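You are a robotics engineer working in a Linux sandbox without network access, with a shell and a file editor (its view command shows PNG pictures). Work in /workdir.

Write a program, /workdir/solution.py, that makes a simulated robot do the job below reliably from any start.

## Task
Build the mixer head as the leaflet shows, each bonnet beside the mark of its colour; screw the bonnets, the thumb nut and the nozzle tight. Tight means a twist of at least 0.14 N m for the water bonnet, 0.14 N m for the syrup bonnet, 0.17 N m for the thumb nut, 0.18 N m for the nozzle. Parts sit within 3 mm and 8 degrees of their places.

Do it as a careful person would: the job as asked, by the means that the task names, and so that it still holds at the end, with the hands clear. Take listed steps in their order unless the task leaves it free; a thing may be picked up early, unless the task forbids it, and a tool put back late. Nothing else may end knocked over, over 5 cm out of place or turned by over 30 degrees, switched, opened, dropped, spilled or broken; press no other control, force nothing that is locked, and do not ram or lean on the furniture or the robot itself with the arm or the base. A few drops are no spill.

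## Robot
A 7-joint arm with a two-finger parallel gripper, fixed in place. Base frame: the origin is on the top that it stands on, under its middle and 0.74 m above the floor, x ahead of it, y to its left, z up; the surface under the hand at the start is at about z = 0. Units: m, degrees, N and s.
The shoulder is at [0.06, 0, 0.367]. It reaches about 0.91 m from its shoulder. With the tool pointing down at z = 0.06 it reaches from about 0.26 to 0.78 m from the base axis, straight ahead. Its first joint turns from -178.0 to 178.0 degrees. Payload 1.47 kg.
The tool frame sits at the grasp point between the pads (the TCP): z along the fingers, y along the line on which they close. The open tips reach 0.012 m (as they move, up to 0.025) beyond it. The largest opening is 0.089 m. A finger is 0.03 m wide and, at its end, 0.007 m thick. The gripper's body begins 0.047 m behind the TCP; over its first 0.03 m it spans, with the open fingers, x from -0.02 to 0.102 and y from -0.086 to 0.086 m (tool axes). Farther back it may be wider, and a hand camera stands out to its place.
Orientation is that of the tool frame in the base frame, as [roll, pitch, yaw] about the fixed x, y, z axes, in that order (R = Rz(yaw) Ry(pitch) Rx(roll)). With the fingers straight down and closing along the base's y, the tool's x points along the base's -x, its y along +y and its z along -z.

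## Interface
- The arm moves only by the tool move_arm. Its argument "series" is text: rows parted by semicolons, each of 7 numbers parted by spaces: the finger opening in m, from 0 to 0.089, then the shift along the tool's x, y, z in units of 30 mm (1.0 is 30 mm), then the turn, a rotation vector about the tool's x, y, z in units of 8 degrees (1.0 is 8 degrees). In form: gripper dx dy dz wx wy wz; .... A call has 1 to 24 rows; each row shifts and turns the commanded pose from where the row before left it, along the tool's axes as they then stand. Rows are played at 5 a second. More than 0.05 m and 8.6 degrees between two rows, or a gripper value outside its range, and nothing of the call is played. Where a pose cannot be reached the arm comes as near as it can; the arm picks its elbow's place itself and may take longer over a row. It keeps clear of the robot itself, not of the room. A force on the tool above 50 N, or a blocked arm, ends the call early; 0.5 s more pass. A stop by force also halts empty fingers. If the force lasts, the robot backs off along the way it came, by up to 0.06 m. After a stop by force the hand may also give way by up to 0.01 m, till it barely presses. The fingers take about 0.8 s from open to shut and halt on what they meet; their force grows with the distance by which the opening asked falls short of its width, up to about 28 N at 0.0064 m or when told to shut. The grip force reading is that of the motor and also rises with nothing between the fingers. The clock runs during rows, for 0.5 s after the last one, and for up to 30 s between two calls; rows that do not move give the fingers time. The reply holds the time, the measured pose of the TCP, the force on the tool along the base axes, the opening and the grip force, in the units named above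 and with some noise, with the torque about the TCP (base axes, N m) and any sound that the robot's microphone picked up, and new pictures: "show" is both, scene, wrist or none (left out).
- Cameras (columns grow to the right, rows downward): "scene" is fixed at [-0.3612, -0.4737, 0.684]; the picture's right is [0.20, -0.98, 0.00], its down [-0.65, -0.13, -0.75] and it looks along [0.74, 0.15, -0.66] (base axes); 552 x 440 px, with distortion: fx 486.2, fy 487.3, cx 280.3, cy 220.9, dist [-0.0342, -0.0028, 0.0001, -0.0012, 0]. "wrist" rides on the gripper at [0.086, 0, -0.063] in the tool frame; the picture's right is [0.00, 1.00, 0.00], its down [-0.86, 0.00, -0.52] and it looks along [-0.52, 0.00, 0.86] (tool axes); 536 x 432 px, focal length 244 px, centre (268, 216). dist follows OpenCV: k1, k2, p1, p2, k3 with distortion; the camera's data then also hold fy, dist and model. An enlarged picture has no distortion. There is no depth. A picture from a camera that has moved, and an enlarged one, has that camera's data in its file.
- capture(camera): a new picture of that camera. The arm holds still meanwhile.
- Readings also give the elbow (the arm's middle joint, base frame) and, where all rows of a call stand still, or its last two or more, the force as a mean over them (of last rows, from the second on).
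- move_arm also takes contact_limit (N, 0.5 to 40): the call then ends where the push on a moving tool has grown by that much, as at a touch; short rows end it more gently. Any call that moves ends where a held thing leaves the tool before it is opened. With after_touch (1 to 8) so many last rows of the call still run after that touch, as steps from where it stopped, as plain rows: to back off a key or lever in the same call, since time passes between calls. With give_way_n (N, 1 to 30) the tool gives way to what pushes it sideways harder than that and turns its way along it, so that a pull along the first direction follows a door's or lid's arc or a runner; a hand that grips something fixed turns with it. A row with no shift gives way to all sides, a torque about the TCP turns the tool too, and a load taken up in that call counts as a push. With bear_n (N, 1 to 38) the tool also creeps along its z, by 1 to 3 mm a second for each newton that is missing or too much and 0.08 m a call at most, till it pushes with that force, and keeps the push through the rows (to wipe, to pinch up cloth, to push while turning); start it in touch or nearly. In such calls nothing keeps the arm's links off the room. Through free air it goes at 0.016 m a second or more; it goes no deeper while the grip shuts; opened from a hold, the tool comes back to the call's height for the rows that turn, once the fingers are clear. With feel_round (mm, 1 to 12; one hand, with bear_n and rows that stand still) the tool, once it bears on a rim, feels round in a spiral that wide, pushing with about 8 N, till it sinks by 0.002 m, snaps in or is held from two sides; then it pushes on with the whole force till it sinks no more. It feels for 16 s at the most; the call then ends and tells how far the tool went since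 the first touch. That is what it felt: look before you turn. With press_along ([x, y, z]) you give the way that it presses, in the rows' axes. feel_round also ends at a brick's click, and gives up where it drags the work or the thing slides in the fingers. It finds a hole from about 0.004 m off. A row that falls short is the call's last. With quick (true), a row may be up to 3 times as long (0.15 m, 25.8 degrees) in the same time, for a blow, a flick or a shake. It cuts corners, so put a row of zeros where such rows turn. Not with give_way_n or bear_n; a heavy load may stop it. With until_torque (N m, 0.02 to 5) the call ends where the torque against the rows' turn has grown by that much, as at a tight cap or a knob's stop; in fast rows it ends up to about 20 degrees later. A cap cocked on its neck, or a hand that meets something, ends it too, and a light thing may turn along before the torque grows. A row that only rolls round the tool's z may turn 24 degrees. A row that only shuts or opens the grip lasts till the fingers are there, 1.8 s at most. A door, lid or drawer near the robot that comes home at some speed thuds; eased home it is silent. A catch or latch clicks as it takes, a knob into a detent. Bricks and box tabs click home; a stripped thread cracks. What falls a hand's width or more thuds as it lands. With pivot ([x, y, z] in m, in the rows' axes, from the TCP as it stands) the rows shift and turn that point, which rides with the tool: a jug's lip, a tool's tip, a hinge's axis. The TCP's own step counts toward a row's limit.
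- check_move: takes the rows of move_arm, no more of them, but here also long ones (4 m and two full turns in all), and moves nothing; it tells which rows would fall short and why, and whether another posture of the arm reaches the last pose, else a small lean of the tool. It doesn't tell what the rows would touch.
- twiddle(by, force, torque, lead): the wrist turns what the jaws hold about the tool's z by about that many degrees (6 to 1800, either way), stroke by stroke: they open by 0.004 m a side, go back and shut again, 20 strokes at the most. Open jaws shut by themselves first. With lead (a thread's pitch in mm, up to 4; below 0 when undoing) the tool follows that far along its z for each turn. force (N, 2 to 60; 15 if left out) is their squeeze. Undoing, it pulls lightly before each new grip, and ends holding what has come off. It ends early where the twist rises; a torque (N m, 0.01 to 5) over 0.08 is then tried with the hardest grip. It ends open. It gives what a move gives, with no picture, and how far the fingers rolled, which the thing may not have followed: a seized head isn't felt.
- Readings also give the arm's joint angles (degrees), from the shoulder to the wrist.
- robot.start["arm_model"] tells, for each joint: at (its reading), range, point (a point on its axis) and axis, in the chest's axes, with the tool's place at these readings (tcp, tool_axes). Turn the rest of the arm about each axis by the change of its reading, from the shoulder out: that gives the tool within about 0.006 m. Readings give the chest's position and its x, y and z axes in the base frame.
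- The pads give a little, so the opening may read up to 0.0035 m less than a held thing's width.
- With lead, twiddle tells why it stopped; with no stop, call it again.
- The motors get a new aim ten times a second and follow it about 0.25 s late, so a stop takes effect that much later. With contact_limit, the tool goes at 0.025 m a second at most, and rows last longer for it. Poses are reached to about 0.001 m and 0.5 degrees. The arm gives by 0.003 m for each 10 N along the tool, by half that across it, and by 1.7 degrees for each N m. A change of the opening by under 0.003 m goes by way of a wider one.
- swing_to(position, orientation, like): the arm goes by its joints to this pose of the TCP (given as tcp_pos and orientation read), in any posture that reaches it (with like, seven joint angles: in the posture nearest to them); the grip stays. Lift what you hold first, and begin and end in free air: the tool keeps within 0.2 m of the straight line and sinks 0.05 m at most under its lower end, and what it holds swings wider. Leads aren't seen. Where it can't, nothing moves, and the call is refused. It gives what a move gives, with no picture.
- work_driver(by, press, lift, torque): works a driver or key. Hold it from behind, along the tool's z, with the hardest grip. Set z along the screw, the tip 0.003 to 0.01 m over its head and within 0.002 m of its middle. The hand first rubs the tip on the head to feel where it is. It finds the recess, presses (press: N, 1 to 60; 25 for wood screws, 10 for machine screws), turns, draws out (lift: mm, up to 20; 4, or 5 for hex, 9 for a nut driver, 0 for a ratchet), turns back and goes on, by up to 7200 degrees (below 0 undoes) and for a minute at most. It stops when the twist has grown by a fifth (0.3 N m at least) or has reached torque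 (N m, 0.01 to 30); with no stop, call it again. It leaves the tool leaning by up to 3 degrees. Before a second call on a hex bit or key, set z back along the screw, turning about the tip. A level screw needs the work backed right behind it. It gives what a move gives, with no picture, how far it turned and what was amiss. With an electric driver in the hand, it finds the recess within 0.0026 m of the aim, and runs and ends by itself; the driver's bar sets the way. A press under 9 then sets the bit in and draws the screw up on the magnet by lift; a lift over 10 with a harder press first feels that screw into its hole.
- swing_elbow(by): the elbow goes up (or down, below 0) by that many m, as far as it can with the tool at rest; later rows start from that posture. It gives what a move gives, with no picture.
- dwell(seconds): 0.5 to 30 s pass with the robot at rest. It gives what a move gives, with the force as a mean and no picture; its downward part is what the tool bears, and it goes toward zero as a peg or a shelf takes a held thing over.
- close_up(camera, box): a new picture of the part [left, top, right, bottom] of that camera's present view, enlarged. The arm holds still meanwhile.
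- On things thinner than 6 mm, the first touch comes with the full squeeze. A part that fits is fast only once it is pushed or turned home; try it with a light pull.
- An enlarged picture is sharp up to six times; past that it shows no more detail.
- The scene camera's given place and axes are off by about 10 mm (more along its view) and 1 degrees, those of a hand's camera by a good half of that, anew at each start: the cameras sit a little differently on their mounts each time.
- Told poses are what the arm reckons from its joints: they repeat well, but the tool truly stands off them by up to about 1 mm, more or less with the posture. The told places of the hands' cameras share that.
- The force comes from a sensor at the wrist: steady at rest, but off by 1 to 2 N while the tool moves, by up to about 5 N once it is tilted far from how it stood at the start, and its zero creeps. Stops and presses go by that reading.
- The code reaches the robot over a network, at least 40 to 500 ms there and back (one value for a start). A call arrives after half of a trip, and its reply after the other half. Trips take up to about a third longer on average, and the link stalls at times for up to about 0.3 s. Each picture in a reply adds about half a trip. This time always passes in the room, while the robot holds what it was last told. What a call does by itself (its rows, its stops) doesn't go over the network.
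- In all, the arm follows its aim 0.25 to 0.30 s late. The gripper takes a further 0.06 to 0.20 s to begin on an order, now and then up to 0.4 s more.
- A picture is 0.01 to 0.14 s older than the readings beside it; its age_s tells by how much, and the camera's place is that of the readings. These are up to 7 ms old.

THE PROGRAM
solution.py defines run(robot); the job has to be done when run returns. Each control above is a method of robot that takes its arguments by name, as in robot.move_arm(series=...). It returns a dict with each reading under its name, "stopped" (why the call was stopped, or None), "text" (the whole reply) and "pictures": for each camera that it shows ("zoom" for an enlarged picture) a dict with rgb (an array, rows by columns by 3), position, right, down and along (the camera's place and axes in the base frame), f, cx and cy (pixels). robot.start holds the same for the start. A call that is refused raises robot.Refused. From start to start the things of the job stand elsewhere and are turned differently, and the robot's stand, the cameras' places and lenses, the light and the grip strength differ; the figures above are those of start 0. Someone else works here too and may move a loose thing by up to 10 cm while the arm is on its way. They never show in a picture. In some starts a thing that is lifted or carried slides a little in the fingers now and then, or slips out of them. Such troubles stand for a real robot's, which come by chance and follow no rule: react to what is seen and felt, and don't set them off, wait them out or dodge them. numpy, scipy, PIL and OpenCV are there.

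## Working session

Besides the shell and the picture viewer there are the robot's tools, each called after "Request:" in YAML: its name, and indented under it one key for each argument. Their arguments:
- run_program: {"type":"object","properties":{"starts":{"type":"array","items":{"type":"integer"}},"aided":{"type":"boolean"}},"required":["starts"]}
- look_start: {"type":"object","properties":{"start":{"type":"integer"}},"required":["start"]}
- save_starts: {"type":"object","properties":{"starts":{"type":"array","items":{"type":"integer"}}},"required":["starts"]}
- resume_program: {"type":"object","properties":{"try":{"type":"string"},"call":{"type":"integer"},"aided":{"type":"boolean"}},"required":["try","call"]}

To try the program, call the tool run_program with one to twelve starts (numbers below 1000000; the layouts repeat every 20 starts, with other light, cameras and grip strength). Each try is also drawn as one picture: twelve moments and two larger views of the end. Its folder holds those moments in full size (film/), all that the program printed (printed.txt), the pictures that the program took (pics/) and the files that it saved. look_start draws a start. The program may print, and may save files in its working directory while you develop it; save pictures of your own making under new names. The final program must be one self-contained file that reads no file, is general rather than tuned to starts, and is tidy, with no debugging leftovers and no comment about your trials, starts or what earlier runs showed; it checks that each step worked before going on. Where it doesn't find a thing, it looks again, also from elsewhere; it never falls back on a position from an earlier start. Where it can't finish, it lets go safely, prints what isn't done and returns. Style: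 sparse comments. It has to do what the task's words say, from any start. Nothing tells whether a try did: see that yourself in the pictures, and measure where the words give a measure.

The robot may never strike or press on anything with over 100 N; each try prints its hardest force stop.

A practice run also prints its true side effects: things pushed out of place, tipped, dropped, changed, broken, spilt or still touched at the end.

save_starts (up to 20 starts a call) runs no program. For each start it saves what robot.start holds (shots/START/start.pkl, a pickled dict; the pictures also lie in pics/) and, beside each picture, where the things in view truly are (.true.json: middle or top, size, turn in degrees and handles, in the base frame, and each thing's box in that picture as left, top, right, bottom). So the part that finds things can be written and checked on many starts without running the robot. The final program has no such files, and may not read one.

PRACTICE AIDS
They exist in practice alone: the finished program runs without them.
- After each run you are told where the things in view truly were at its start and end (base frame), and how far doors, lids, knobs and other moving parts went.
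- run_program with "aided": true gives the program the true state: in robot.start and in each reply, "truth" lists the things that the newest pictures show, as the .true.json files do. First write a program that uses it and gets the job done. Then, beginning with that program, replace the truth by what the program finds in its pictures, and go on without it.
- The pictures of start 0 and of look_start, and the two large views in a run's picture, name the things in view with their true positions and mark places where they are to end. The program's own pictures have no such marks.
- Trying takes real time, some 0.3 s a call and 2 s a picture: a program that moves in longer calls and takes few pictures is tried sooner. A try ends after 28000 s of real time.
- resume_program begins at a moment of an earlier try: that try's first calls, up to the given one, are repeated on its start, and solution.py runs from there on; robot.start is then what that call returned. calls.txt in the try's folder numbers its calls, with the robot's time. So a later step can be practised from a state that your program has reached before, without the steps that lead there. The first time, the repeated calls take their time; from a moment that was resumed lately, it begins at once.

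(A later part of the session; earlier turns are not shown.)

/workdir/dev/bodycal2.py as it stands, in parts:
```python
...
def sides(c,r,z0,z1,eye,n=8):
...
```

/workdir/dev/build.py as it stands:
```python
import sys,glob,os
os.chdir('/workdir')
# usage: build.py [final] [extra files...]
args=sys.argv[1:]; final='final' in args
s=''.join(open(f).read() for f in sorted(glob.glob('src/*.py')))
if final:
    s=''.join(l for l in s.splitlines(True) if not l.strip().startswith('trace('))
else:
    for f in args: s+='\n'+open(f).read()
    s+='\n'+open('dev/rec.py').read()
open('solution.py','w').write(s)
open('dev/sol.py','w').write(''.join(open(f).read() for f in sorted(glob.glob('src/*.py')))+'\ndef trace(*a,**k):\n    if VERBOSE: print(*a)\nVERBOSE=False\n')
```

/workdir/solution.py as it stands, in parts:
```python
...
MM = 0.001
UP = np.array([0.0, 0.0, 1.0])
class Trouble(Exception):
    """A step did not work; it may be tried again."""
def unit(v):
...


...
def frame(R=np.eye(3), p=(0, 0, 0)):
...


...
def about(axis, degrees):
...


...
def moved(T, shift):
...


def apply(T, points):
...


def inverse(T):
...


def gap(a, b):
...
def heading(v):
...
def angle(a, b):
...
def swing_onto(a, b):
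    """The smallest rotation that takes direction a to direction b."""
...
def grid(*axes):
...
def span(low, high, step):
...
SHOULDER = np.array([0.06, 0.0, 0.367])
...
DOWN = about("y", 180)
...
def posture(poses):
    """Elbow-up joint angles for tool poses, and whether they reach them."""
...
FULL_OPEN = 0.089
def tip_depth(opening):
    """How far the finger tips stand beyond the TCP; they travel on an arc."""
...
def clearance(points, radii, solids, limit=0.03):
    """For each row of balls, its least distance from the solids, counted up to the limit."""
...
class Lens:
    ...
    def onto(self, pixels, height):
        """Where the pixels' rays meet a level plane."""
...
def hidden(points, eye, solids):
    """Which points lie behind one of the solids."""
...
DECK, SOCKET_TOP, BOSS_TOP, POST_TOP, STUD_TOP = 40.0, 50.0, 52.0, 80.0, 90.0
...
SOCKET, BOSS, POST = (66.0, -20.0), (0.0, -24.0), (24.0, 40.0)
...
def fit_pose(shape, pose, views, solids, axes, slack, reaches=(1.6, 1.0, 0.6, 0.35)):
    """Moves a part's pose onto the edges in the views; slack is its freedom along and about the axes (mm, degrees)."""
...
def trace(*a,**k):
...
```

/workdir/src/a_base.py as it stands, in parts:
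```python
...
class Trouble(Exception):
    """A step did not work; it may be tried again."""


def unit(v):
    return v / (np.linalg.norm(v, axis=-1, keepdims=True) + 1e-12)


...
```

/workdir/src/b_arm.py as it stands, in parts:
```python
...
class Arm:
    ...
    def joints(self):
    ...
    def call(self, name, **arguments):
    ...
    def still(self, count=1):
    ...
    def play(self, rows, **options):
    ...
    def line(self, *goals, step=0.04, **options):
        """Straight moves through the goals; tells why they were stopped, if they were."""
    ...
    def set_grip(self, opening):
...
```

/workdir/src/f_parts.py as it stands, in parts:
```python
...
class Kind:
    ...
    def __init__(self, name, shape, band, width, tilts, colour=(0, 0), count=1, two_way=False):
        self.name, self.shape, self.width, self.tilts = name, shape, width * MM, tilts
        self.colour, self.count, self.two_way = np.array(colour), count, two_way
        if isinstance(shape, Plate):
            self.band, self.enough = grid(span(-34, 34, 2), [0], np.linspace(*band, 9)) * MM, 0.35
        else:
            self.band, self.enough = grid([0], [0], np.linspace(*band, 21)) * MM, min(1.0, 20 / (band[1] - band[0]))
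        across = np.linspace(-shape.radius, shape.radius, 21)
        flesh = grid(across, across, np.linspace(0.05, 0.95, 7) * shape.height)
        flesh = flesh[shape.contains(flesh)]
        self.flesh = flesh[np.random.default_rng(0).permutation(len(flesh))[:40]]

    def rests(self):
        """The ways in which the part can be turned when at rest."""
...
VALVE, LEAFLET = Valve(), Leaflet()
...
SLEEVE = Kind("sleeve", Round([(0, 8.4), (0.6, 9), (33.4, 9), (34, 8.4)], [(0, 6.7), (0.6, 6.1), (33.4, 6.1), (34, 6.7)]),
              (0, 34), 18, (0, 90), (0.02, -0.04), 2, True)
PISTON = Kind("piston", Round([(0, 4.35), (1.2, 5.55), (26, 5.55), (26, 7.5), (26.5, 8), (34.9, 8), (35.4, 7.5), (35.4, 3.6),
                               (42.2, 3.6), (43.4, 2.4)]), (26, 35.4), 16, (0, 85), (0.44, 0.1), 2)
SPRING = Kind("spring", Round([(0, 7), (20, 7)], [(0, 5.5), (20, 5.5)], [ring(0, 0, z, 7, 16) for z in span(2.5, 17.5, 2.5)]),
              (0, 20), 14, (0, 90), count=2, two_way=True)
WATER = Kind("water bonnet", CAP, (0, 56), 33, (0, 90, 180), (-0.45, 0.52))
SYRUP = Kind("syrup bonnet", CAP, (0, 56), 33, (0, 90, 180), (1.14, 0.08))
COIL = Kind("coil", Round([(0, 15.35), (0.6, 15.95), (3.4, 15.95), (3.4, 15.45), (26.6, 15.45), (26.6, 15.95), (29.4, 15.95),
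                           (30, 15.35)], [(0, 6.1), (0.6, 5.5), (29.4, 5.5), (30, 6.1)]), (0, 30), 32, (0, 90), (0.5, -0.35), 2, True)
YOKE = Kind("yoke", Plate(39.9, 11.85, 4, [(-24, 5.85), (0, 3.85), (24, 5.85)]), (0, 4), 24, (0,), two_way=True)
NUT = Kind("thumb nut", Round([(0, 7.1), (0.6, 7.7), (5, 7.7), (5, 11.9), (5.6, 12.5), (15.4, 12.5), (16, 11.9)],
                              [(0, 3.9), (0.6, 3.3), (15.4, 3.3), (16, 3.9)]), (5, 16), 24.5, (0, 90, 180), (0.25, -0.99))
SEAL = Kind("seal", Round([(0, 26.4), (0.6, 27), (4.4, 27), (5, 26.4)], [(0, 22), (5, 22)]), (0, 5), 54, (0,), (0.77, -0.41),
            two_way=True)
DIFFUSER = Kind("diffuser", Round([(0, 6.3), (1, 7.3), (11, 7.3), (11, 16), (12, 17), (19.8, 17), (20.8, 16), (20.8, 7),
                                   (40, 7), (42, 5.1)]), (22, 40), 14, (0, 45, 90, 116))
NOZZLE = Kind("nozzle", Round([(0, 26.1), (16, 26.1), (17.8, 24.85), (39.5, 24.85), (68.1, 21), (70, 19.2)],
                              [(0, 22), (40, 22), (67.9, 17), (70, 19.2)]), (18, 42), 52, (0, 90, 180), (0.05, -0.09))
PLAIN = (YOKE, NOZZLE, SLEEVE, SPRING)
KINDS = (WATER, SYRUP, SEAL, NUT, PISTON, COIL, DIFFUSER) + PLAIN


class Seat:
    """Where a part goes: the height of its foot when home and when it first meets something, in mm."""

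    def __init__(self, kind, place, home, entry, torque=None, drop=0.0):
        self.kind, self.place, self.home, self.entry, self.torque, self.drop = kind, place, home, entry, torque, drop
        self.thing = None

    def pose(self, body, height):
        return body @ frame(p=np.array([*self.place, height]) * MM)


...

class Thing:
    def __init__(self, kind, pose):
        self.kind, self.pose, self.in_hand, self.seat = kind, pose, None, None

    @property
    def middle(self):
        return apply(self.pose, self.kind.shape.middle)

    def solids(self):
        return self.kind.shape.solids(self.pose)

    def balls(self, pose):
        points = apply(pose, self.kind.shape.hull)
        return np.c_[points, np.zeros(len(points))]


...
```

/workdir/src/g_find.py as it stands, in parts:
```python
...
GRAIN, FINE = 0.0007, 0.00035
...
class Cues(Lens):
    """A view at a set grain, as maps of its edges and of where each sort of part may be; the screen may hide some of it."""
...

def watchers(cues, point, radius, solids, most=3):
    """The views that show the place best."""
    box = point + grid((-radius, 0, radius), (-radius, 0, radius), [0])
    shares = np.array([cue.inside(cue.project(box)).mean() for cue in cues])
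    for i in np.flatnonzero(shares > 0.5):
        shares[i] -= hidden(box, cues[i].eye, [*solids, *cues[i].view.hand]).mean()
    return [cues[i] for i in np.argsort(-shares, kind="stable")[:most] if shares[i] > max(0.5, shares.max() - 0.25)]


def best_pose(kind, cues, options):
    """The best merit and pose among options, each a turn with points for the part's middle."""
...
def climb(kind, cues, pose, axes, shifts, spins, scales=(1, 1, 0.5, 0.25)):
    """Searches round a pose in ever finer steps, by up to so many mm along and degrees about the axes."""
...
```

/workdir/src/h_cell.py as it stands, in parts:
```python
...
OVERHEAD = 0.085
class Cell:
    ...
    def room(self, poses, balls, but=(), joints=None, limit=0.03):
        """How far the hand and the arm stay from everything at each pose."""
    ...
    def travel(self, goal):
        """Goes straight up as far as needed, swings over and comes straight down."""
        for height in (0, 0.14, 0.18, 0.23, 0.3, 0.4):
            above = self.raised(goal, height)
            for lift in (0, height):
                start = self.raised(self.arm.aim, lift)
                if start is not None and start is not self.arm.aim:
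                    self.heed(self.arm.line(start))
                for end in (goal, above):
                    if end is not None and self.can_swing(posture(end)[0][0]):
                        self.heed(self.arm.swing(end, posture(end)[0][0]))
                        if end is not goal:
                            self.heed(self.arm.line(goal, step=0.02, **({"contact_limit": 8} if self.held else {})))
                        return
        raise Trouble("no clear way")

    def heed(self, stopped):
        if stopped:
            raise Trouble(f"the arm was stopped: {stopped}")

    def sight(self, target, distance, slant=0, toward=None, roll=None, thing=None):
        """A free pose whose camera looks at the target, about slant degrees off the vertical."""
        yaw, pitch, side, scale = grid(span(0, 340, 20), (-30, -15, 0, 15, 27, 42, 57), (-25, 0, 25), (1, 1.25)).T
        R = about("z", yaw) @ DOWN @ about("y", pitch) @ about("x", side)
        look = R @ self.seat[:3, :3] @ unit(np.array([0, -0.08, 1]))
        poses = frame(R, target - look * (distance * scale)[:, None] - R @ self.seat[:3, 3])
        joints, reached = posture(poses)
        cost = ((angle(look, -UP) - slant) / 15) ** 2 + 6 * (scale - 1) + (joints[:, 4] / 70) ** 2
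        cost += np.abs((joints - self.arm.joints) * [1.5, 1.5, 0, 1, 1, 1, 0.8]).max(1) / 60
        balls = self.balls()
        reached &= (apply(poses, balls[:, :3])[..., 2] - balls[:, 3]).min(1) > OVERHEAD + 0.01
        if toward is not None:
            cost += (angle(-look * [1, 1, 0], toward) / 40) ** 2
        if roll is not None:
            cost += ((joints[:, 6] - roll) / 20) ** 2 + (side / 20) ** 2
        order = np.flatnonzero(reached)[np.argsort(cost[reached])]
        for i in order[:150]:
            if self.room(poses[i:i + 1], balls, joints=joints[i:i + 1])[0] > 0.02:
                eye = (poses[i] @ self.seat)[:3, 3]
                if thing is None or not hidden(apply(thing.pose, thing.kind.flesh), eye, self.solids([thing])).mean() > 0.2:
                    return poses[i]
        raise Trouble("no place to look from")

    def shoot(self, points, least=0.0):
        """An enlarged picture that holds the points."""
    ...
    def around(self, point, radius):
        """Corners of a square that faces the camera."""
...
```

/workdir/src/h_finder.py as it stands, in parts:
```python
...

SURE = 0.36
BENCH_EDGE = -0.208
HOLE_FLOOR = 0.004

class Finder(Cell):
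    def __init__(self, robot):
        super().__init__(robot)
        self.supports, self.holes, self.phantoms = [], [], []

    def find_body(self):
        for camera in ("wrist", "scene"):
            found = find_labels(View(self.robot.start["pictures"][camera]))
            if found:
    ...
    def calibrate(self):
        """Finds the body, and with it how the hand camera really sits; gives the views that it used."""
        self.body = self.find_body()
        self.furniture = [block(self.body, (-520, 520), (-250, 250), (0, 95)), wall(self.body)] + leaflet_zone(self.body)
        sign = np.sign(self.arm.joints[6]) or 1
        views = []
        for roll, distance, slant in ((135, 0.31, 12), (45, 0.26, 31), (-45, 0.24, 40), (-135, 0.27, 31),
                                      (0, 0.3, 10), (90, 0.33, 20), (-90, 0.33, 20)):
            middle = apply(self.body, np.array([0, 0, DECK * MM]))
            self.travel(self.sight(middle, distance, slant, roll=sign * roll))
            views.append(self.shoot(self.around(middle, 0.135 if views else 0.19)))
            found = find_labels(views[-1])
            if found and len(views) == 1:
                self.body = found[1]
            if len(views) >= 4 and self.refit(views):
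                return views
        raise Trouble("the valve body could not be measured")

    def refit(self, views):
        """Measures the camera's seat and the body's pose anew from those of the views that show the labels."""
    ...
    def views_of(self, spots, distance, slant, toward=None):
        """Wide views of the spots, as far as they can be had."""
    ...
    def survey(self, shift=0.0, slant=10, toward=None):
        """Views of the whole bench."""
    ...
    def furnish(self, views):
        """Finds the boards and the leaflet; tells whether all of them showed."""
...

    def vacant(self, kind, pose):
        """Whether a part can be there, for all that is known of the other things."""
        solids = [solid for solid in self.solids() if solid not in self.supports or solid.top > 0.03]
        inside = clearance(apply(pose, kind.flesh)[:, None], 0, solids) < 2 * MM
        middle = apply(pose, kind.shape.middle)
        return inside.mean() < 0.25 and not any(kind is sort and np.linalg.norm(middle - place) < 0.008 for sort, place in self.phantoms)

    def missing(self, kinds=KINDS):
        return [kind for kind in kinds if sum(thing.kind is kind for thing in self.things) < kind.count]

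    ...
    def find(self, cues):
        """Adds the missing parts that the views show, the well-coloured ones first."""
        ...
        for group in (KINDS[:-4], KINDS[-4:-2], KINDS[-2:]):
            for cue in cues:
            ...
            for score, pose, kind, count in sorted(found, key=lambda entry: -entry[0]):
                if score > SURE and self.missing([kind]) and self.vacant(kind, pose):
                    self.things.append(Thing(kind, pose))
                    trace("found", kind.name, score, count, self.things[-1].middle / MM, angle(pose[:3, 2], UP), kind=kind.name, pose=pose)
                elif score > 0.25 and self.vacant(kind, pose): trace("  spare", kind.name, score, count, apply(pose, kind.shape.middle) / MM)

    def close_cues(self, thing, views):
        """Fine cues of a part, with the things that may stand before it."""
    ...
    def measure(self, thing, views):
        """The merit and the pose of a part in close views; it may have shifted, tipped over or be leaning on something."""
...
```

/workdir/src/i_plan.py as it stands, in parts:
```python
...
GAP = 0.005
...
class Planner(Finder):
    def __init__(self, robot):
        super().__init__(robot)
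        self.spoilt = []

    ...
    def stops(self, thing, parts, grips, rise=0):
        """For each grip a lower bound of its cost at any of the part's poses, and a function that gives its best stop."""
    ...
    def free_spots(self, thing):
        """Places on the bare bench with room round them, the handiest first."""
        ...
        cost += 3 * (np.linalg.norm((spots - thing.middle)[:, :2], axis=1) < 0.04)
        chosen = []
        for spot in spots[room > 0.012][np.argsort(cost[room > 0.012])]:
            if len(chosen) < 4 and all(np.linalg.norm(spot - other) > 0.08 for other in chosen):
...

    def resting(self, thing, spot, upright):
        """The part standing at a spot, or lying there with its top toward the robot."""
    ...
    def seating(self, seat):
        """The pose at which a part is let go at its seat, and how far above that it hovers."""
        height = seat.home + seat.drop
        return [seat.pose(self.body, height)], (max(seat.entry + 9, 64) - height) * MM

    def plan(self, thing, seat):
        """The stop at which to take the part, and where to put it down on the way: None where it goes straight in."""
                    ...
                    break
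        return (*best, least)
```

```bash
cd /workdir; grep -h -E "twiddle|curve" runs/012_start11/trace.txt | cut -c1-300 | sed -n '1,4p;7,12p;27,50p'; python3 - <<'E'
import pickle
L=pickle.load(open('runs/012_start11/log.pkl','rb'))
for l in L:
    if l[0]=='call' and l[1]=='twiddle': print(l[3]['text'][-420:]); print(l[3].keys()); break
E
```

```text
[3 p0 804s] twiddle {'by': 260, 'lead': 1.25, 'torque': 0.26} [ 30.4  13.2  11.1 145.1  -6.8  22.   31.9] fingers rolled: 216.0 | strokes: 3 | stopped: the twist at the wrist rose to the torque asked for z 105.0 F [ 0.1  0.1 -0.6] T [0.   0.01 0.  ] open 37.7 gf 0.00
[5 p0 807s]   curve 33.00 0.24 23.20 []
[6 p0 808s]   curve 34.10 0.29 23.20 []
[7 p0 810s]   curve 35.40 0.37 23.20 []
[10 p0 813s]   curve 39.70 0.32 23.50 []
[11 p0 814s]   curve 41.00 0.36 23.50 []
[12 p0 816s]   curve 42.60 0.33 24.10 []
[73 p11 928s] twiddle {'by': np.float64(130.7), 'lead': 2, 'torque': 0.27} [ 69.5  23.2 -18.7 134.6  17.6  24.4 121.8] fingers rolled: 131.0 | strokes: 2 z 88.2 F [-0.1  0.3 -0.4] T [-0.04 -0.05 -0.01] open 65.3 gf 0.10
[76 p12 941s] twiddle {'by': np.float64(235.9), 'lead': 2, 'torque': 0.27} [ 59.7  22.2  -9.9 135.1   9.9  23.3 106.1] fingers rolled: 236.0 | strokes: 2 z 87.8 F [-0.1  0.  -0.6] T [ 0.   -0.06  0.  ] open 65.3 gf 0.00
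[79 p13 954s] twiddle {'by': np.float64(236.3), 'lead': 2, 'torque': 0.27} [ 57.2  22.1  -7.6 135.1   7.4  23.2 103.4] fingers rolled: 236.0 | strokes: 2 z 87.3 F [ 0.   0.3 -0.2] T [-0.04 -0.02  0.  ] open 65.3 gf 0.00
[113 p18 1036s]   curve 43.50 0.00 32.80 []
[114 p18 1038s]   curve 46.10 0.03 32.80 []
[115 p18 1039s]   curve 48.80 0.01 32.80 []
[116 p18 1040s]   curve 51.50 0.02 32.80 []
[117 p18 1041s]   curve 54.40 0.00 32.80 []
[118 p18 1043s]   curve 57.00 0.00 32.80 []
[119 p18 1044s]   curve 59.40 0.01 32.80 []
[120 p18 1045s]   curve 62.00 0.01 32.80 []
[121 p18 1046s]   curve 64.90 0.00 32.80 []
[122 p18 1048s]   curve 67.60 0.02 32.80 []
[123 p18 1049s]   curve 70.20 0.01 32.80 []
[124 p18 1050s]   curve 72.70 0.02 32.80 []
[125 p18 1051s]   curve 75.80 0.00 32.80 []
[126 p18 1052s]   curve 78.00 0.01 32.80 []
[127 p18 1054s]   curve 80.90 0.00 32.80 []
[128 p18 1055s]   curve 83.40 0.03 32.80 []
[129 p18 1056s]   curve 86.20 0.03 32.80 []
[130 p18 1057s]   curve 89.00 0.01 32.80 []
 0.0, 15.6]
wrist_force: [0.1, 0.1, -0.6]
mean force: [0.0, 0.31, -0.63]
torque: [0.0, 0.01, 0.0]
opening: 0.0377
gripper_force: 0.0
joint angles: [30.4, 13.2, 11.1, 145.1, -6.8, 22.0, 31.9]
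elbow: [0.156, 0.0681, 0.6401]
chest position: [-0.0002, 0.0002, 0.367]
chest axes: [[1.0, 0.0, 0.0], [0.0, 1.0, 0.0], [0.0, 0.0, 1.0]]
fingers rolled: 216.0
strokes: 3
stopped: the twist at the wrist rose to the torque asked for
dict_keys(['stopped', 'text', 'time_s', 'tcp_pos', 'orientation', 'wrist_force', 'mean force', 'torque', 'opening', 'gripper_force', 'joint angles', 'elbow', 'chest position', 'chest axes', 'fingers rolled', 'strokes', 'truth'])
```

```bash
cd /workdir; python3 - <<'E'
s=open('src/f_parts.py').read()
s=s.replace('''        self.colour, self.count, self.two_way = np.array(colour), count, two_way
''','''        self.colour, self.count, self.two_way = np.array(colour), count, two_way
        self.size = np.linalg.norm(shape.hull - shape.middle, axis=1).max()
''')
s=s.replace('''KINDS = (WATER, SYRUP, SEAL, NUT, PISTON, COIL, DIFFUSER) + PLAIN
''','''KINDS = (WATER, SYRUP, SEAL, NUT, PISTON, COIL, DIFFUSER) + PLAIN
''')
a=s.index("class Seat:"); b=s.index("class Thing:")
s=s[:a]+'''class Thread:
    """The twist that makes it tight (N m); the foot's height where it starts, its pitch, and the finger tips' height above the foot (mm)."""

    def __init__(self, torque, start, pitch, tips):
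        self.torque, self.start, self.pitch, self.tips = torque, start, pitch, tips


class Seat:
    """Where a part goes: the height of its foot when home and when it first meets something, and how far it may drop (mm)."""

    def __init__(self, kind, place, home, entry, drop=0.0, thread=None):
        self.kind, self.place, self.home, self.entry, self.drop, self.thread = kind, place, home, entry, drop, thread
        self.rest = thread.start if thread else home
        self.thing, self.body, self.done = None, None, False

    def pose(self, height):
        return self.body @ frame(p=np.array([*self.place, height]) * MM)


def seats():
    """The steps of the leaflet, in their order."""
    sockets = [(s * SOCKET[0], SOCKET[1]) for s in (-1, 1)]
    stud = (0, POST[1])
    return [*[Seat(SLEEVE, place, 28, SOCKET_TOP) for place in sockets],
            *[Seat(PISTON, place, 36, 62, drop=2) for place in sockets],
            *[Seat(SPRING, place, 71.3, 79.4) for place in sockets],
            *[Seat(kind, place, DECK, 91.4, thread=Thread(0.14, 45.2, 2, 30)) for kind, place in zip((WATER, SYRUP), sockets)],
            *[Seat(COIL, (s * POST[0], POST[1]), DECK, POST_TOP) for s in (-1, 1)],
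            Seat(YOKE, stud, 70, STUD_TOP, drop=2),
            Seat(NUT, stud, 74, STUD_TOP, thread=Thread(0.17, 81.1, 1.25, 8.5)),
            Seat(SEAL, BOSS, DECK, BOSS_TOP, drop=1.5),
            Seat(DIFFUSER, BOSS, DECK, BOSS_TOP),
            Seat(NOZZLE, BOSS, 45, 83, thread=Thread(0.18, 49, 2, 24))]


'''+s[b:]
s=s.replace('''    def __init__(self, kind, pose):
        self.kind, self.pose, self.in_hand, self.seat = kind, pose, None, None
''','''    def __init__(self, kind, pose, sure=False):
        self.kind, self.pose, self.sure = kind, pose, sure
        self.in_hand, self.fitted, self.failures = None, False, 0
''')
open('src/f_parts.py','w').write(s)

s=open('src/b_arm.py').read()
s+='''
    def roll(self, degrees):
        count = int(abs(degrees) / 24) + 1
        return self.play([[self.grip, 0, 0, 0, 0, 0, degrees / count / 8]] * count)

    def ease(self, goal, limit=5):
        """Goes to the goal, slowly at the end, and stops at a touch; gives how far short it ended."""
        back = self.aim[:3, 3] - goal[:3, 3]
        if np.linalg.norm(back) < 8 * MM or not self.line(moved(goal, 6 * MM * unit(back)), step=0.005, contact_limit=limit):
            self.line(goal, step=0.0015, contact_limit=limit)
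        return gap(self.pose, goal)
'''
open('src/b_arm.py','w').write(s)

s=open('src/h_cell.py').read()
s=s.replace('''                        if end is not goal:
                            self.heed(self.arm.line(goal, step=0.02, **({"contact_limit": 8} if self.held else {})))
                        return
''','''                        if end is not goal:
                            self.descend(goal)
                        return
''')
s=s.replace('''    def heed(self, stopped):''','''    def descend(self, goal):
        """Comes straight down, feeling its way where loose things could stand."""
        balls = self.balls()
        low = OVERHEAD - (apply(goal, balls[:, :3])[:, 2] - balls[:, 3]).min()
        way = self.arm.aim[:3, 3] - goal[:3, 3]
        if way[2] > low + 0.005:
            self.heed(self.arm.line(moved(goal, way * max(low, 0) / way[2]), step=0.02))
        if low > 0:
            self.heed(self.arm.line(goal, step=0.005, contact_limit=8))

    def heed(self, stopped):''')
s=s.replace('''        for i in order[:150]:
            if self.room(poses[i:i + 1], balls, joints=joints[i:i + 1])[0] > 0.02:
                eye = (poses[i] @ self.seat)[:3, 3]
                if thing is None or not hidden(apply(thing.pose, thing.kind.flesh), eye, self.solids([thing])).mean() > 0.2:
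                    return poses[i]
        raise Trouble("no place to look from")
''','''        best = np.inf, None
        for i in order[:150]:
            if cost[i] < best[0] and self.room(poses[i:i + 1], balls, joints=joints[i:i + 1])[0] > 0.02:
                if thing:
                    eye = (poses[i] @ self.seat)[:3, 3]
                    cost[i] += 25 * hidden(apply(thing.pose, thing.kind.flesh), eye, self.solids([thing])).mean()
                best = min(best, (cost[i], i))
        if best[1] is None:
            raise Trouble("no place to look from")
        return poses[best[1]]
''')
open('src/h_cell.py','w').write(s)

s=open('src/i_plan.py').read()
s=s.replace('''        height = seat.home + seat.drop
        return [seat.pose(self.body, height)], (max(seat.entry + 9, 64) - height) * MM''','''        height = seat.rest + seat.drop
        return [seat.pose(height)], (max(seat.entry + 9, 64) - height) * MM''')
s=s.replace("        return (*best, least)\n",'''        trace("plan", thing.kind.name, least, best[0] and angle(best[0].tool[:3, 2], -best[0].part[:3, 2]), best[1] and "park %.0f" % angle(best[1][0][:3, 2], UP))
        return best
''')
open('src/i_plan.py','w').write(s)

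s=open('src/h_finder.py').read()
s=s.replace("SURE = 0.36\n","LEAD, SURE = 0.26, 0.56\n")
a=s.index("    def vacant("); b=s.index("    def missing(")
s=s[:a]+'''    def vacant(self, kind, pose):
        """Whether a part can be there, for all that is known of the other things."""
        solids = [solid for solid in self.solids() if solid not in self.supports or solid.top > 0.03]
        middle = apply(pose, kind.shape.middle)
        known = any(kind is sort and np.linalg.norm(middle - place) < 0.008 for sort, place in self.phantoms)
        return not known and not overlaps(kind, pose, solids)

'''+s[b:]
s=s.replace('''class Finder(Cell):''','''def overlaps(kind, pose, solids):
    return np.mean(clearance(apply(pose, kind.flesh)[:, None], 0, solids) < 2 * MM) > 0.25


def needed(kind):
    """The merit that a part has at the least in a close view."""
    return 0.28 if kind is SPRING else 0.38 if kind in PLAIN else 0.5


class Finder(Cell):''')
s=s.replace('''                if score > SURE and self.missing([kind]) and self.vacant(kind, pose):
                    self.things.append(Thing(kind, pose))''','''                if score > LEAD and self.missing([kind]) and self.vacant(kind, pose):
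                    self.things.append(Thing(kind, pose, score > SURE))''')
a=s.index("                elif score > 0.25"); b=s.index("\n",a)+1
s=s[:a]+s[b:]
s+='''
    def close_views(self, thing):
        """Two close views of a part from different sides."""
        axis = thing.pose[:3, 2] * [1, 1, 0]
        toward, views = about("z", 30) @ axis if np.linalg.norm(axis) > 0.5 else None, []
        for _ in range(2):
            self.travel(self.sight(thing.middle, 0.2, 30, toward, thing=thing))
            views.append(self.shoot(self.around(thing.middle, thing.kind.size + 0.022)))
            toward = (thing.middle - views[-1].eye) * [1, 1, 0]
        return views

    def inspect(self, thing):
        """Measures a part from close by, and forgets it if it is not there; tells whether it is."""
        score, pose = self.measure(thing, self.close_views(thing))
        trace("inspect", thing.kind.name, score, (apply(pose, thing.kind.shape.middle) - thing.middle) / MM, "tilt", angle(pose[:3, 2], UP), "z", pose[2, 3] / MM, kind=thing.kind.name, pose=pose)
        twins = [solid for other in self.things if other is not thing and other.kind is thing.kind for solid in other.solids()]
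        thing.sure = score > needed(thing.kind) * self.strictness and not overlaps(thing.kind, pose, twins)
        if thing.sure:
            thing.pose = pose
        else:
            self.things.remove(thing)
            self.phantoms.append((thing.kind, thing.middle))
        return thing.sure

    def loose(self):
        return [thing for thing in self.things if not thing.fitted and thing is not self.held]

    def review(self, views):
        """Brings what is known up to date with wide views: doubts what does not show, and finds what is missing."""
        cues = [Cues(view, view.onto(view.middle, 0.02)) for view in views]
        for thing in self.loose():
            shown = watchers(cues, thing.middle, thing.kind.size, self.solids([thing]), least=0.95)
            if shown and climb(thing.kind, shown, thing.pose, np.eye(3), (3, 3, 0), (0, 0, 0), (1, 0.5))[0] < 0.55 * needed(thing.kind):
                trace("doubt", thing.kind.name)
                thing.sure = False
        for _ in range(5):
            if self.missing():
                self.find([Cues(view, view.onto(view.middle, 0.02)) for view in views])
            if all([self.inspect(thing) for thing in self.loose() if not thing.sure]):
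                break

    def hunt(self, kinds, near=None):
        """Looks for missing parts round a place, then over the whole bench from one side after another."""
        searches = [] if near is None else [lambda: self.views_of([near], 0.32, 8) + self.views_of([near], 0.34, 28, near - SHOULDER)]
        searches += [lambda: self.survey(0.05), lambda: self.survey(0.0, 28, -self.body[:3, 1]), lambda: self.survey(-0.05, 28, self.body[:3, 1])]
        for search, self.strictness in zip(searches, (1, 1, 0.9, 0.8)):
            if self.missing(kinds):
                trace("hunt", [kind.name for kind in self.missing()])
                self.phantoms = []
                self.review(search())

    def explore(self):
        """Finds the body, the boards, the leaflet and the parts."""
        close, views = self.calibrate(), self.survey()
        self.refit(close + views)
        if not self.furnish(views):
            views += self.survey(0.08, 20)
            self.furnish(views)
        self.review(views)
        self.hunt(KINDS)
'''
s=s.replace("self.supports, self.holes, self.phantoms = [], [], []","self.supports, self.holes, self.phantoms, self.strictness = [], [], [], 1.0")
open('src/h_finder.py','w').write(s)

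s=open('src/g_find.py').read()
s=s.replace("def watchers(cues, point, radius, solids, most=3):","def watchers(cues, point, radius, solids, least=0.5):").replace("[:most] if shares[i] > max(0.5, shares.max() - 0.25)]","[:3] if shares[i] > max(least, shares.max() - 0.25)]")
open('src/g_find.py','w').write(s)
E
cat > src/j_job.py <<'E'


# ---------------------------------------------------------------- handling the parts

STROKE = 220


class Handler(Planner):
    def __init__(self, robot):
        super().__init__(robot)
        self.exit = None

    def withdraw(self):
        """Goes back along the way by which the hand came down."""
        if self.exit is not None:
            (hover, way), self.exit = self.exit, None
            self.heed(self.arm.line(moved(self.arm.pose, way * max((hover - self.arm.pose[:3, 3]) @ way, 0)), step=0.012))

    def dip(self, goal, way):
        """Eases down to the goal and notes the way back; gives how far short it ended."""
        self.exit = goal[:3, 3] + way, unit(way)
        return self.arm.ease(goal)

    def holds(self):
        return self.held is not None and self.arm.opening > min(self.held.kind.width - 4 * MM, 0.7 * self.held.kind.width)

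    def take(self, thing, stop):
        arm, kind, shape = self.arm, thing.kind, thing.kind.shape
        arm.set_grip(kind.width + 2 * GAP)
        self.travel(moved(stop.tool, stop.way))
        view = self.shoot(self.around(thing.middle, kind.size + 0.016))
        cues = self.close_cues(thing, [view])
        score, part = climb(kind, cues, stop.part, np.eye(3), (6, 6, 0), (0, 0, 0))
        if kind is not SPRING:
            part = fit_pose(shape, part, [view], cues[0].screen, np.eye(3), (2, 2, 0.01, 0.01, 0.01, 0.05))
        trace("hover", kind.name, score, (part - stop.part)[:3, 3] / MM, kind=kind.name, pose=part)
        if score < 0.7 * needed(kind) or gap(part, stop.part) > 4 * MM:
            raise Trouble(f"the {kind.name} is not where it was")
        tool = part @ inverse(stop.part) @ stop.tool
        self.heed(arm.line(moved(tool, 0.9 * stop.way)))
        self.spoilt.append(tool)
        if self.dip(tool, stop.way) > 3 * MM:
            raise Trouble(f"the hand met something on its way to the {kind.name}")
        arm.set_grip(kind.width - 0.01)
        trace("shut", (arm.opening - kind.width) / MM, (arm.pose - tool)[:3, 3] / MM, np.array(arm.state["wrist_force"]))
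        if not -2.5 * MM < arm.opening - kind.width < 1.5 * MM:
            arm.set_grip(kind.width + 2 * GAP)
            raise Trouble(f"the fingers did not close on the {kind.name} as they should")
        self.spoilt.pop()
        held = inverse(arm.pose) @ part
        squared = held[:3, 0] if kind is YOKE else held[:3, 2]
        R = swing_onto(squared, squared * [1, 0, 1]) @ held[:3, :3]
        thing.in_hand = frame(R, apply(held, shape.middle) * [1, 0, 1] - R @ shape.middle)
        self.held = thing
        self.withdraw()

    def check_hold(self):
        """Measures how the part sits between the fingers; gives the view, and whether the part has slid."""
        thing, kind, shape = self.held, self.held.kind, self.held.kind.shape
        if not self.holds():
            raise Trouble(f"the {kind.name} has left the fingers")
        thing.pose = self.arm.pose @ thing.in_hand
        view = self.shoot(np.vstack([self.around(point, 0.014) for point in apply(thing.pose, shape.hull)]))
        cues, axes, expected = [Cues(view, thing.middle, FINE)], view.tool[:3, :3], view.tool @ thing.in_hand
        near, _ = climb(kind, cues, expected, axes, (0.8, 0.5, 0), (0, 0, 0))
        far, pose = climb(kind, cues, expected, axes, (12, 0, 14), (0, 24, 0))
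        far, pose = climb(kind, cues, pose, axes, (1, 0.5, 2), (0, 3, 0))
        slid = far > 1.12 * near + 0.03
        if not slid:
            pose = expected
        if kind is not SPRING:
            pose = fit_pose(shape, pose, [view], [], axes, (1, 0.7, 1, 0.01, 2, 0.01) if slid else (1, 0.7, 0.01, 0.01, 0.01, 0.01))
        trace("hold", kind.name, near, far, "SLID" * int(slid), (apply(pose, shape.middle) - thing.middle) @ axes / MM, angle(pose[:3, 2], expected[:3, 2]), "open", self.arm.opening / MM, kind=kind.name, pose=pose)
        thing.in_hand, thing.pose = inverse(view.tool) @ pose, pose
        return view, slid

    def stop_at(self, targets, rise=0, lifts=(0, 2, 4, 8)):
        """The best stop for the held part at one of the targets, or a little above; or None."""
        for lift in lifts:
            raised = [moved(target, lift * MM * UP) for target in targets]
            stop = self.stops(self.held, raised, inverse(self.held.in_hand)[None], rise and rise - lift * MM)[1](0)
            if stop:
                return stop
        return None

    def carry(self, targets, rise=0):
        """Brings the held part over one of the targets; gives the stop and a view of the part, or None."""
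        self.check_hold()
        for _ in range(3):
            stop = self.stop_at(targets, rise)
            if stop is None:
                break
            self.travel(moved(stop.tool, stop.way))
            view, slid = self.check_hold()
            if not slid:
                return stop, view
        return None

    def aligned(self, target):
        """The hand's pose, turned as little as may be, that puts the held part at the target."""
        part = self.arm.pose @ self.held.in_hand
        R = swing_onto(part[:3, 2], target[:3, 2]) @ part[:3, :3]
        if self.held.kind is YOKE:
            R = about("z", (heading(target[:3, 0]) - heading(R[:, 0]) + 90) % 180 - 90) @ R
        return frame(R, target[:3, 3]) @ inverse(self.held.in_hand)

    def let_go(self):
        thing = self.held
        thing.pose, self.held = self.arm.pose @ thing.in_hand, None
        self.arm.set_grip(thing.kind.width + 2 * GAP)
        self.withdraw()

    def parking(self):
        """Places on the bench for the part as it is held; standing if that can be."""
        thing, kind = self.held, self.held.kind
        spots = self.free_spots(thing)
        for turns, lift in ((None, 0), (kind.rests()[::3], 0), (kind.rests()[::3], 0.01), (kind.rests()[::3], 0.02)):
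            for spot in spots:
                targets = self.resting(thing, spot, True) if turns is None else [
                    frame(R, spot + UP * (kind.depth(R) + lift) - R @ kind.shape.middle) for R in turns]
                if self.stop_at(targets, lifts=(0, 3)):
                    return targets
        raise Trouble(f"there is no room to put the {kind.name} down")

    def park(self, targets=None):
        """Puts the held part down on the bench."""
        thing = self.held
        carried = targets and self.carry(targets) or self.carry(self.parking())
        if not carried:
            raise Trouble(f"the {thing.kind.name} could not be put down")
        stop = carried[0]
        goal = moved(self.aligned(stop.part), -MM * UP)
        self.heed(self.arm.line(moved(goal, 0.9 * stop.way)))
        short = self.dip(goal, stop.way)
        trace("parked", thing.kind.name, short / MM, kind=thing.kind.name, pose=stop.part)
        if short > 6 * MM:
            self.spoilt.append(goal)
            raise Trouble("the place on the bench is not free")
        self.let_go()

    def foot(self, seat):
        """The height of the held part's foot over the body, in mm."""
        return (inverse(seat.body) @ self.arm.pose @ self.held.in_hand)[2, 3] / MM

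    def look_at_body(self, seat, views):
        """Measures the body anew from where the hand is now."""
        views = views + [self.shoot(self.around(seat.pose(SOCKET_TOP)[:3, 3], 0.075))]
        solids = [solid for thing in self.things for solid in thing.solids()]
        body = fit_pose(VALVE, self.body, views, solids, np.eye(3), (1, 1, 0.7, 0.01, 0.01, 0.15))
        trace("body", (apply(body, UP * 0.05) - apply(self.body, UP * 0.05)) / MM, kind="body", pose=body)
        seat.body = body if gap(body, self.body) < 3 * MM else self.body

    def insert(self, seat):
        """Sets the held part into its seat and lets go; tells whether the grip allowed that."""
        arm, thing = self.arm, self.held
        targets, rise = self.seating(seat)
        carried = self.carry(targets, rise)
        if not carried:
            return False
        stop, view = carried
        depth = seat.rest + seat.drop + (stop.part - targets[0])[2, 3] / MM
        self.look_at_body(seat, [view])
        self.heed(arm.line(self.aligned(seat.pose(seat.entry + 6)), step=0.008))
        seat.thing, goal = thing, self.aligned(seat.pose(depth - (1 if depth == seat.rest else 0)))
        self.exit = goal[:3, 3] + UP * max(0.06, rise + 0.01), UP
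        for _ in range(3):
            arm.line(goal, step=0.0015, contact_limit=5)
            trace("sunk", self.foot(seat), "of", depth, np.array(arm.state["wrist_force"]))
            if not self.holds() or self.foot(seat) < depth + 2.2:
                break
            arm.play(arm.still(3), bear_n=8, feel_round=3, press_along=(-UP @ arm.pose[:3, :3]).tolist())
            trace("felt", self.foot(seat), (arm.pose - goal)[:2, 3] / MM, np.array(arm.state["wrist_force"]), arm.state["text"][arm.state["text"].find("chest axes"):].split("\n")[1:])
            goal = moved(arm.pose, UP * (goal - arm.pose)[2, 3])
            if self.foot(seat) < depth + 2.2:
                break
        if not self.holds() or self.foot(seat) > depth + 2.2:
            raise Trouble(f"the {thing.kind.name} would not go in")
        self.let_go()
        return True

    def height_at(self, seat, views):
        """How high the part's foot is on its seat, in mm; infinite where it is askew or does not show."""
        thing, kind = seat.thing, seat.kind
        cues = self.close_cues(thing, views)
        steps = grid(span(-1, 1, 0.5), span(-1, 1, 0.5), [0]) * MM
        poses = [seat.pose(height) for height in np.arange(seat.home - 4, seat.entry + 4)]
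        score, pose = best_pose(kind, cues, [(T[:3, :3], apply(T, kind.shape.middle) + steps) for T in poses])
        askew, leaning = climb(kind, cues, pose, np.eye(3), (4, 4, 4), (12, 12, 0), (1, 0.5))
        if askew > 1.2 * score + 0.05:
            pose = leaning
        trace("seated", kind.name, score, askew, apply(inverse(seat.pose(0)), pose[:3, 3]) / MM, angle(pose[:3, 2], UP), kind=kind.name, pose=pose)
        if max(score, askew) < 0.6 * needed(kind):
            return np.inf
        thing.pose, foot = pose, apply(inverse(seat.pose(0)), pose[:3, 3]) / MM
        return foot[2] if np.hypot(*foot[:2]) < 2.5 and angle(pose[:3, 2], UP) < 6 else np.inf

    def sits(self, seat, height, play, here=True):
        """Whether the part is on its seat no higher than that, seen from here or else from two sides."""
        thing = seat.thing
        thing.pose = seat.pose(height)
        if here and self.height_at(seat, [self.shoot(self.around(thing.middle, thing.kind.size + 0.025))]) < height + play:
            return True
        thing.pose = seat.pose(height)
        return self.height_at(seat, self.close_views(thing)) < height + play

    def spin(self, seat, degrees, torque):
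        """Turns a part on its thread stroke by stroke; tells whether the twist stopped it."""
        arm, thread, width, way = self.arm, seat.thread, seat.kind.width, np.sign(degrees)
        foot = np.clip(seat.thing.pose[2, 3] / MM, seat.home, thread.start)
        tools = seat.pose(thread.tips) @ frame(about("z", span(0, 355, 5)) @ DOWN, UP * tip_depth(width))
        tool = tools[np.abs(posture(tools)[0][:, 6] + way * STROKE / 2).argmin()]
        rise = UP * (seat.kind.shape.height + 0.015 - thread.tips * MM)
        arm.set_grip(width + 0.014)
        self.travel(moved(tool, foot * MM * UP + rise))
        self.look_at_body(seat, [])
        tool[:2, 3] = seat.pose(0)[:2, 3]
        wound, stopped = arm.joints[6], None
        for _ in range(int(abs(degrees) / STROKE) + 1):
            if self.dip(moved(tool, foot * MM * UP), rise + 0.03 * UP) > 3 * MM:
                raise Trouble(f"the hand met something at the {seat.kind.name}")
            stopped = arm.call("twiddle", by=way * STROKE, lead=way * thread.pitch, torque=torque)
            trace("twiddle", arm.state.get("fingers rolled"), "z", (arm.pose - tool)[2, 3] / MM, arm.joints, arm.opening / MM)
            arm.set_grip(max(arm.opening, width + 0.012))
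            if stopped:
                break
            foot = np.clip(foot - way * STROKE / 360 * thread.pitch, seat.home, thread.start)
            back = wound - arm.joints[6]
            self.heed(arm.roll(back + (heading(arm.pose[:3, 0]) - heading(tool[:3, 0]) - back + 180) % 360 - 180))
        self.withdraw()
        return bool(stopped) and "twist" in stopped

    def tighten(self, seat):
        thread = seat.thread
        length = 360 * (thread.start - seat.home) / thread.pitch
        stopped = self.spin(seat, length + 720, 1.6 * thread.torque)
        home = self.sits(seat, seat.home, 2.2)
        if home and not stopped:
            stopped = self.spin(seat, 360, 1.25 * thread.torque)
        if stopped and not home:
            self.spin(seat, -length, 3 * thread.torque)
        seat.done = stopped and home
        if not seat.done:
            seat.thing.fitted = False
            raise Trouble(f"the {seat.kind.name} did not come tight")


# ---------------------------------------------------------------- the job

class Builder(Handler):
    def fetch(self, seat):
        """Takes a part for the seat; stands it up first, or moves a neighbour aside, where no grip serves."""
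        self.hunt([seat.kind])
        things = [thing for thing in self.loose() if thing.kind is seat.kind]
        if not things:
            raise Trouble(f"no {seat.kind.name} was found")
        thing = min(things, key=lambda thing: thing.failures + gap(thing.pose, seat.pose(0)))
        if not self.look_over(thing):
            return
        thing.failures += 1
        stop, targets = self.plan(thing, seat)
        if stop is None:
            others = sorted(self.loose(), key=lambda other: np.linalg.norm(other.middle - thing.middle))[1:4]
            for other in others:
                if np.linalg.norm(other.middle - thing.middle) < 0.13 and self.plan(other, None)[0] and self.look_over(other):
                    thing, (stop, targets) = other, self.plan(other, None)
                    break
        if stop is None:
            raise Trouble(f"no grip was found for the {seat.kind.name}")
        self.take(thing, stop)
        thing.failures = 0
        if targets:
            self.park(targets)

    def look_over(self, thing):
        """Measures a part and checks on its neighbours; tells whether it is still there."""
        place, absent = thing.middle, self.missing()
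        if self.inspect(thing):
            self.review([self.shoot(self.around(thing.middle, 0.16))])
        self.hunt([kind for kind in self.missing() if kind not in absent], place)
        return thing in self.things

    def advance(self, seat):
        """Brings a step one stage nearer to its end."""
        if self.held:
            thing = self.held
            thing.failures += 1
            if thing.kind is not seat.kind or thing.failures > 2 or not self.insert(seat):
                seat.thing = None
                return self.park()
            thing.fitted = self.sits(seat, seat.rest, 5.5 if seat.thread else 3)
        elif seat.thing and not seat.thing.fitted:
            seat.thing.fitted = self.sits(seat, seat.rest, 5.5 if seat.thread else 3, here=False)
        elif seat.thing:
            return self.tighten(seat)
        else:
            return self.fetch(seat)
        if seat.thing.fitted:
            seat.done = seat.thread is None
        else:
            thing, seat.thing = seat.thing, None
            self.look_over(thing)

    def recover(self, seat):
        """After a mishap: clears the hand, and finds a part that has slipped out."""
        self.arm.play(self.arm.still(2))
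        lost = self.held if self.held and not self.holds() else None
        if lost:
            lost.pose, self.held = self.arm.pose @ lost.in_hand, None
        self.withdraw()
        if lost:
            self.arm.set_grip(FULL_OPEN)
            if lost.kind is seat.kind and np.linalg.norm((lost.middle - seat.pose(0)[:3, 3])[:2]) < 0.015:
                seat.thing = lost
            else:
                self.things.remove(lost)
                self.hunt([lost.kind], lost.middle * [1, 1, 0])

    def fill(self, seat):
        """Does one step of the leaflet; tells whether that worked."""
        seat.body, mishap = self.body, False
        for _ in range(24):
            try:
                if mishap:
                    mishap = False
                    self.recover(seat)
                self.advance(seat)
            except Trouble as trouble:
                trace("TROUBLE", seat.kind.name, trouble)
                mishap = True
            if seat.done:
                break
        return seat.done

    def stand_clear(self):
        """Puts down what the hand may still hold, and lifts it clear."""
        for action in (self.withdraw, lambda: self.holds() and self.park(), self.withdraw,
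                       lambda: self.travel(self.sight(self.body[:3, 3], 0.36, 15))):
            try:
                action()
            except Trouble as trouble:
                print("While clearing up:", trouble)


def run(robot):
    builder, steps = Builder(robot), seats()
    try:
        builder.explore()
        for seat in steps:
            trace("=====", seat.kind.name)
            if not builder.fill(seat):
                break
    except Trouble as trouble:
        print("Stopped:", trouble)
    if builder.body is not None:
        builder.stand_clear()
    undone = [seat.kind.name for seat in steps if not seat.done]
    print("Not done: " + ", ".join(undone) if undone else "The mixer head is built and tight.")
E
python3 dev/build.py; python3 -c "import ast;ast.parse(open('solution.py').read())"; python3 -m pyflakes solution.py 2>&1 | head
```

```text
python3.13: No module named pyflakes
```

```bash
cd /workdir; python3 - <<'E'
def sub(f,*pairs):
    s=open(f).read()
    for a,b in pairs:
        assert s.count(a)==1,(f,a,s.count(a))
        s=s.replace(a,b)
    open(f,'w').write(s)
sub('src/h_finder.py',
("self.supports, self.holes, self.phantoms, self.strictness = [], [], [], 1.0","self.supports, self.holes, self.phantoms = [], [], []"),
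("def inspect(self, thing):","def inspect(self, thing, strictness=0.8):"),
("needed(thing.kind) * self.strictness","needed(thing.kind) * strictness"),
("def review(self, views):","def review(self, views, strictness=1.0):"),
("all([self.inspect(thing) for","all([self.inspect(thing, strictness) for"),
("for search, self.strictness in zip(searches, (1, 1, 0.9, 0.8)):","for search, strictness in zip(searches, (1, 0.9, 0.8, 0.8)):"),
("self.review(search())","self.review(search(), strictness)"),
('''            self.travel(self.sight(middle, distance, slant, roll=sign * roll))
''','''            try:
                self.travel(self.sight(middle, distance, slant, roll=sign * roll))
            except Trouble:
                continue
'''))
sub('src/i_plan.py',("self.spoilt = []","self.spoilt, self.crowded = [], []"),
("        chosen = []\n","        cost += sum(20 * (np.linalg.norm((spots - place)[:, :2], axis=1) < 0.07) for place in self.crowded)\n        chosen = []\n"))
sub('src/j_job.py',
("self.arm.opening > min(self.held.kind.width - 4 * MM, 0.7 * self.held.kind.width)","self.arm.opening > 0.4 * self.held.kind.width"),
("        self.held = thing\n        self.withdraw()","        self.held, arm.grip = thing, 0.0\n        self.withdraw()"),
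("lifts=(0, 2, 4, 8)","lifts=(0, 2, 4, 6)"),
("self.spoilt.append(goal)","self.crowded.append(stop.part[:3, 3])"),
("seat.pose(depth - (1 if depth == seat.rest else 0))","seat.pose(depth - (depth < seat.rest + 0.5))"),
("arm.set_grip(width + 0.014)","arm.set_grip(width + 2 * GAP)"),
("arm.set_grip(max(arm.opening, width + 0.012))","arm.set_grip(width + 0.008)"),
('''        self.hunt([seat.kind])
        things = [thing for thing in self.loose() if thing.kind is seat.kind]
        if not things:
            raise Trouble(f"no {seat.kind.name} was found")
''','''        things = [thing for thing in self.loose() if thing.kind is seat.kind]
        if not things:
            return self.hunt([seat.kind])
'''),
('''            if lost.kind is seat.kind and np.linalg.norm((lost.middle - seat.pose(0)[:3, 3])[:2]) < 0.015:
                seat.thing = lost
            else:
''','''            over = lost.kind is seat.kind and np.linalg.norm((lost.middle - seat.pose(0)[:3, 3])[:2]) < 0.015
            seat.thing = lost if over else None
            if not over:
'''),
('''            return self.hunt([seat.kind])
''','''            self.hunt([seat.kind])
            if not any(thing.kind is seat.kind for thing in self.loose()):
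                raise Lacking(f"no {seat.kind.name} was found")
            return
'''),
('''            except Trouble as trouble:
                trace("TROUBLE"''','''            except Trouble as trouble:
                trace("TROUBLE"'''),
('''    except Trouble as trouble:
        print("Stopped:", trouble)''','''    except (Trouble, Lacking) as trouble:
        print("Stopped:", trouble)'''))
sub('src/a_base.py',('''    """A step did not work; it may be tried again."""
''','''    """A step did not work; it may be tried again."""


class Lacking(Exception):
    """A part cannot be found anywhere."""
'''))
E
cat > dev/ed.py <<'E'
def sub(f,*pairs):
    f='/workdir/src/'+f; s=open(f).read()
    for a,b in pairs:
        assert s.count(a)==1,(f,a,s.count(a))
        s=s.replace(a,b)
    open(f,'w').write(s)
E
python3 dev/build.py; cd dev; python3 -c "import sol"
```

```text
(no output)
```

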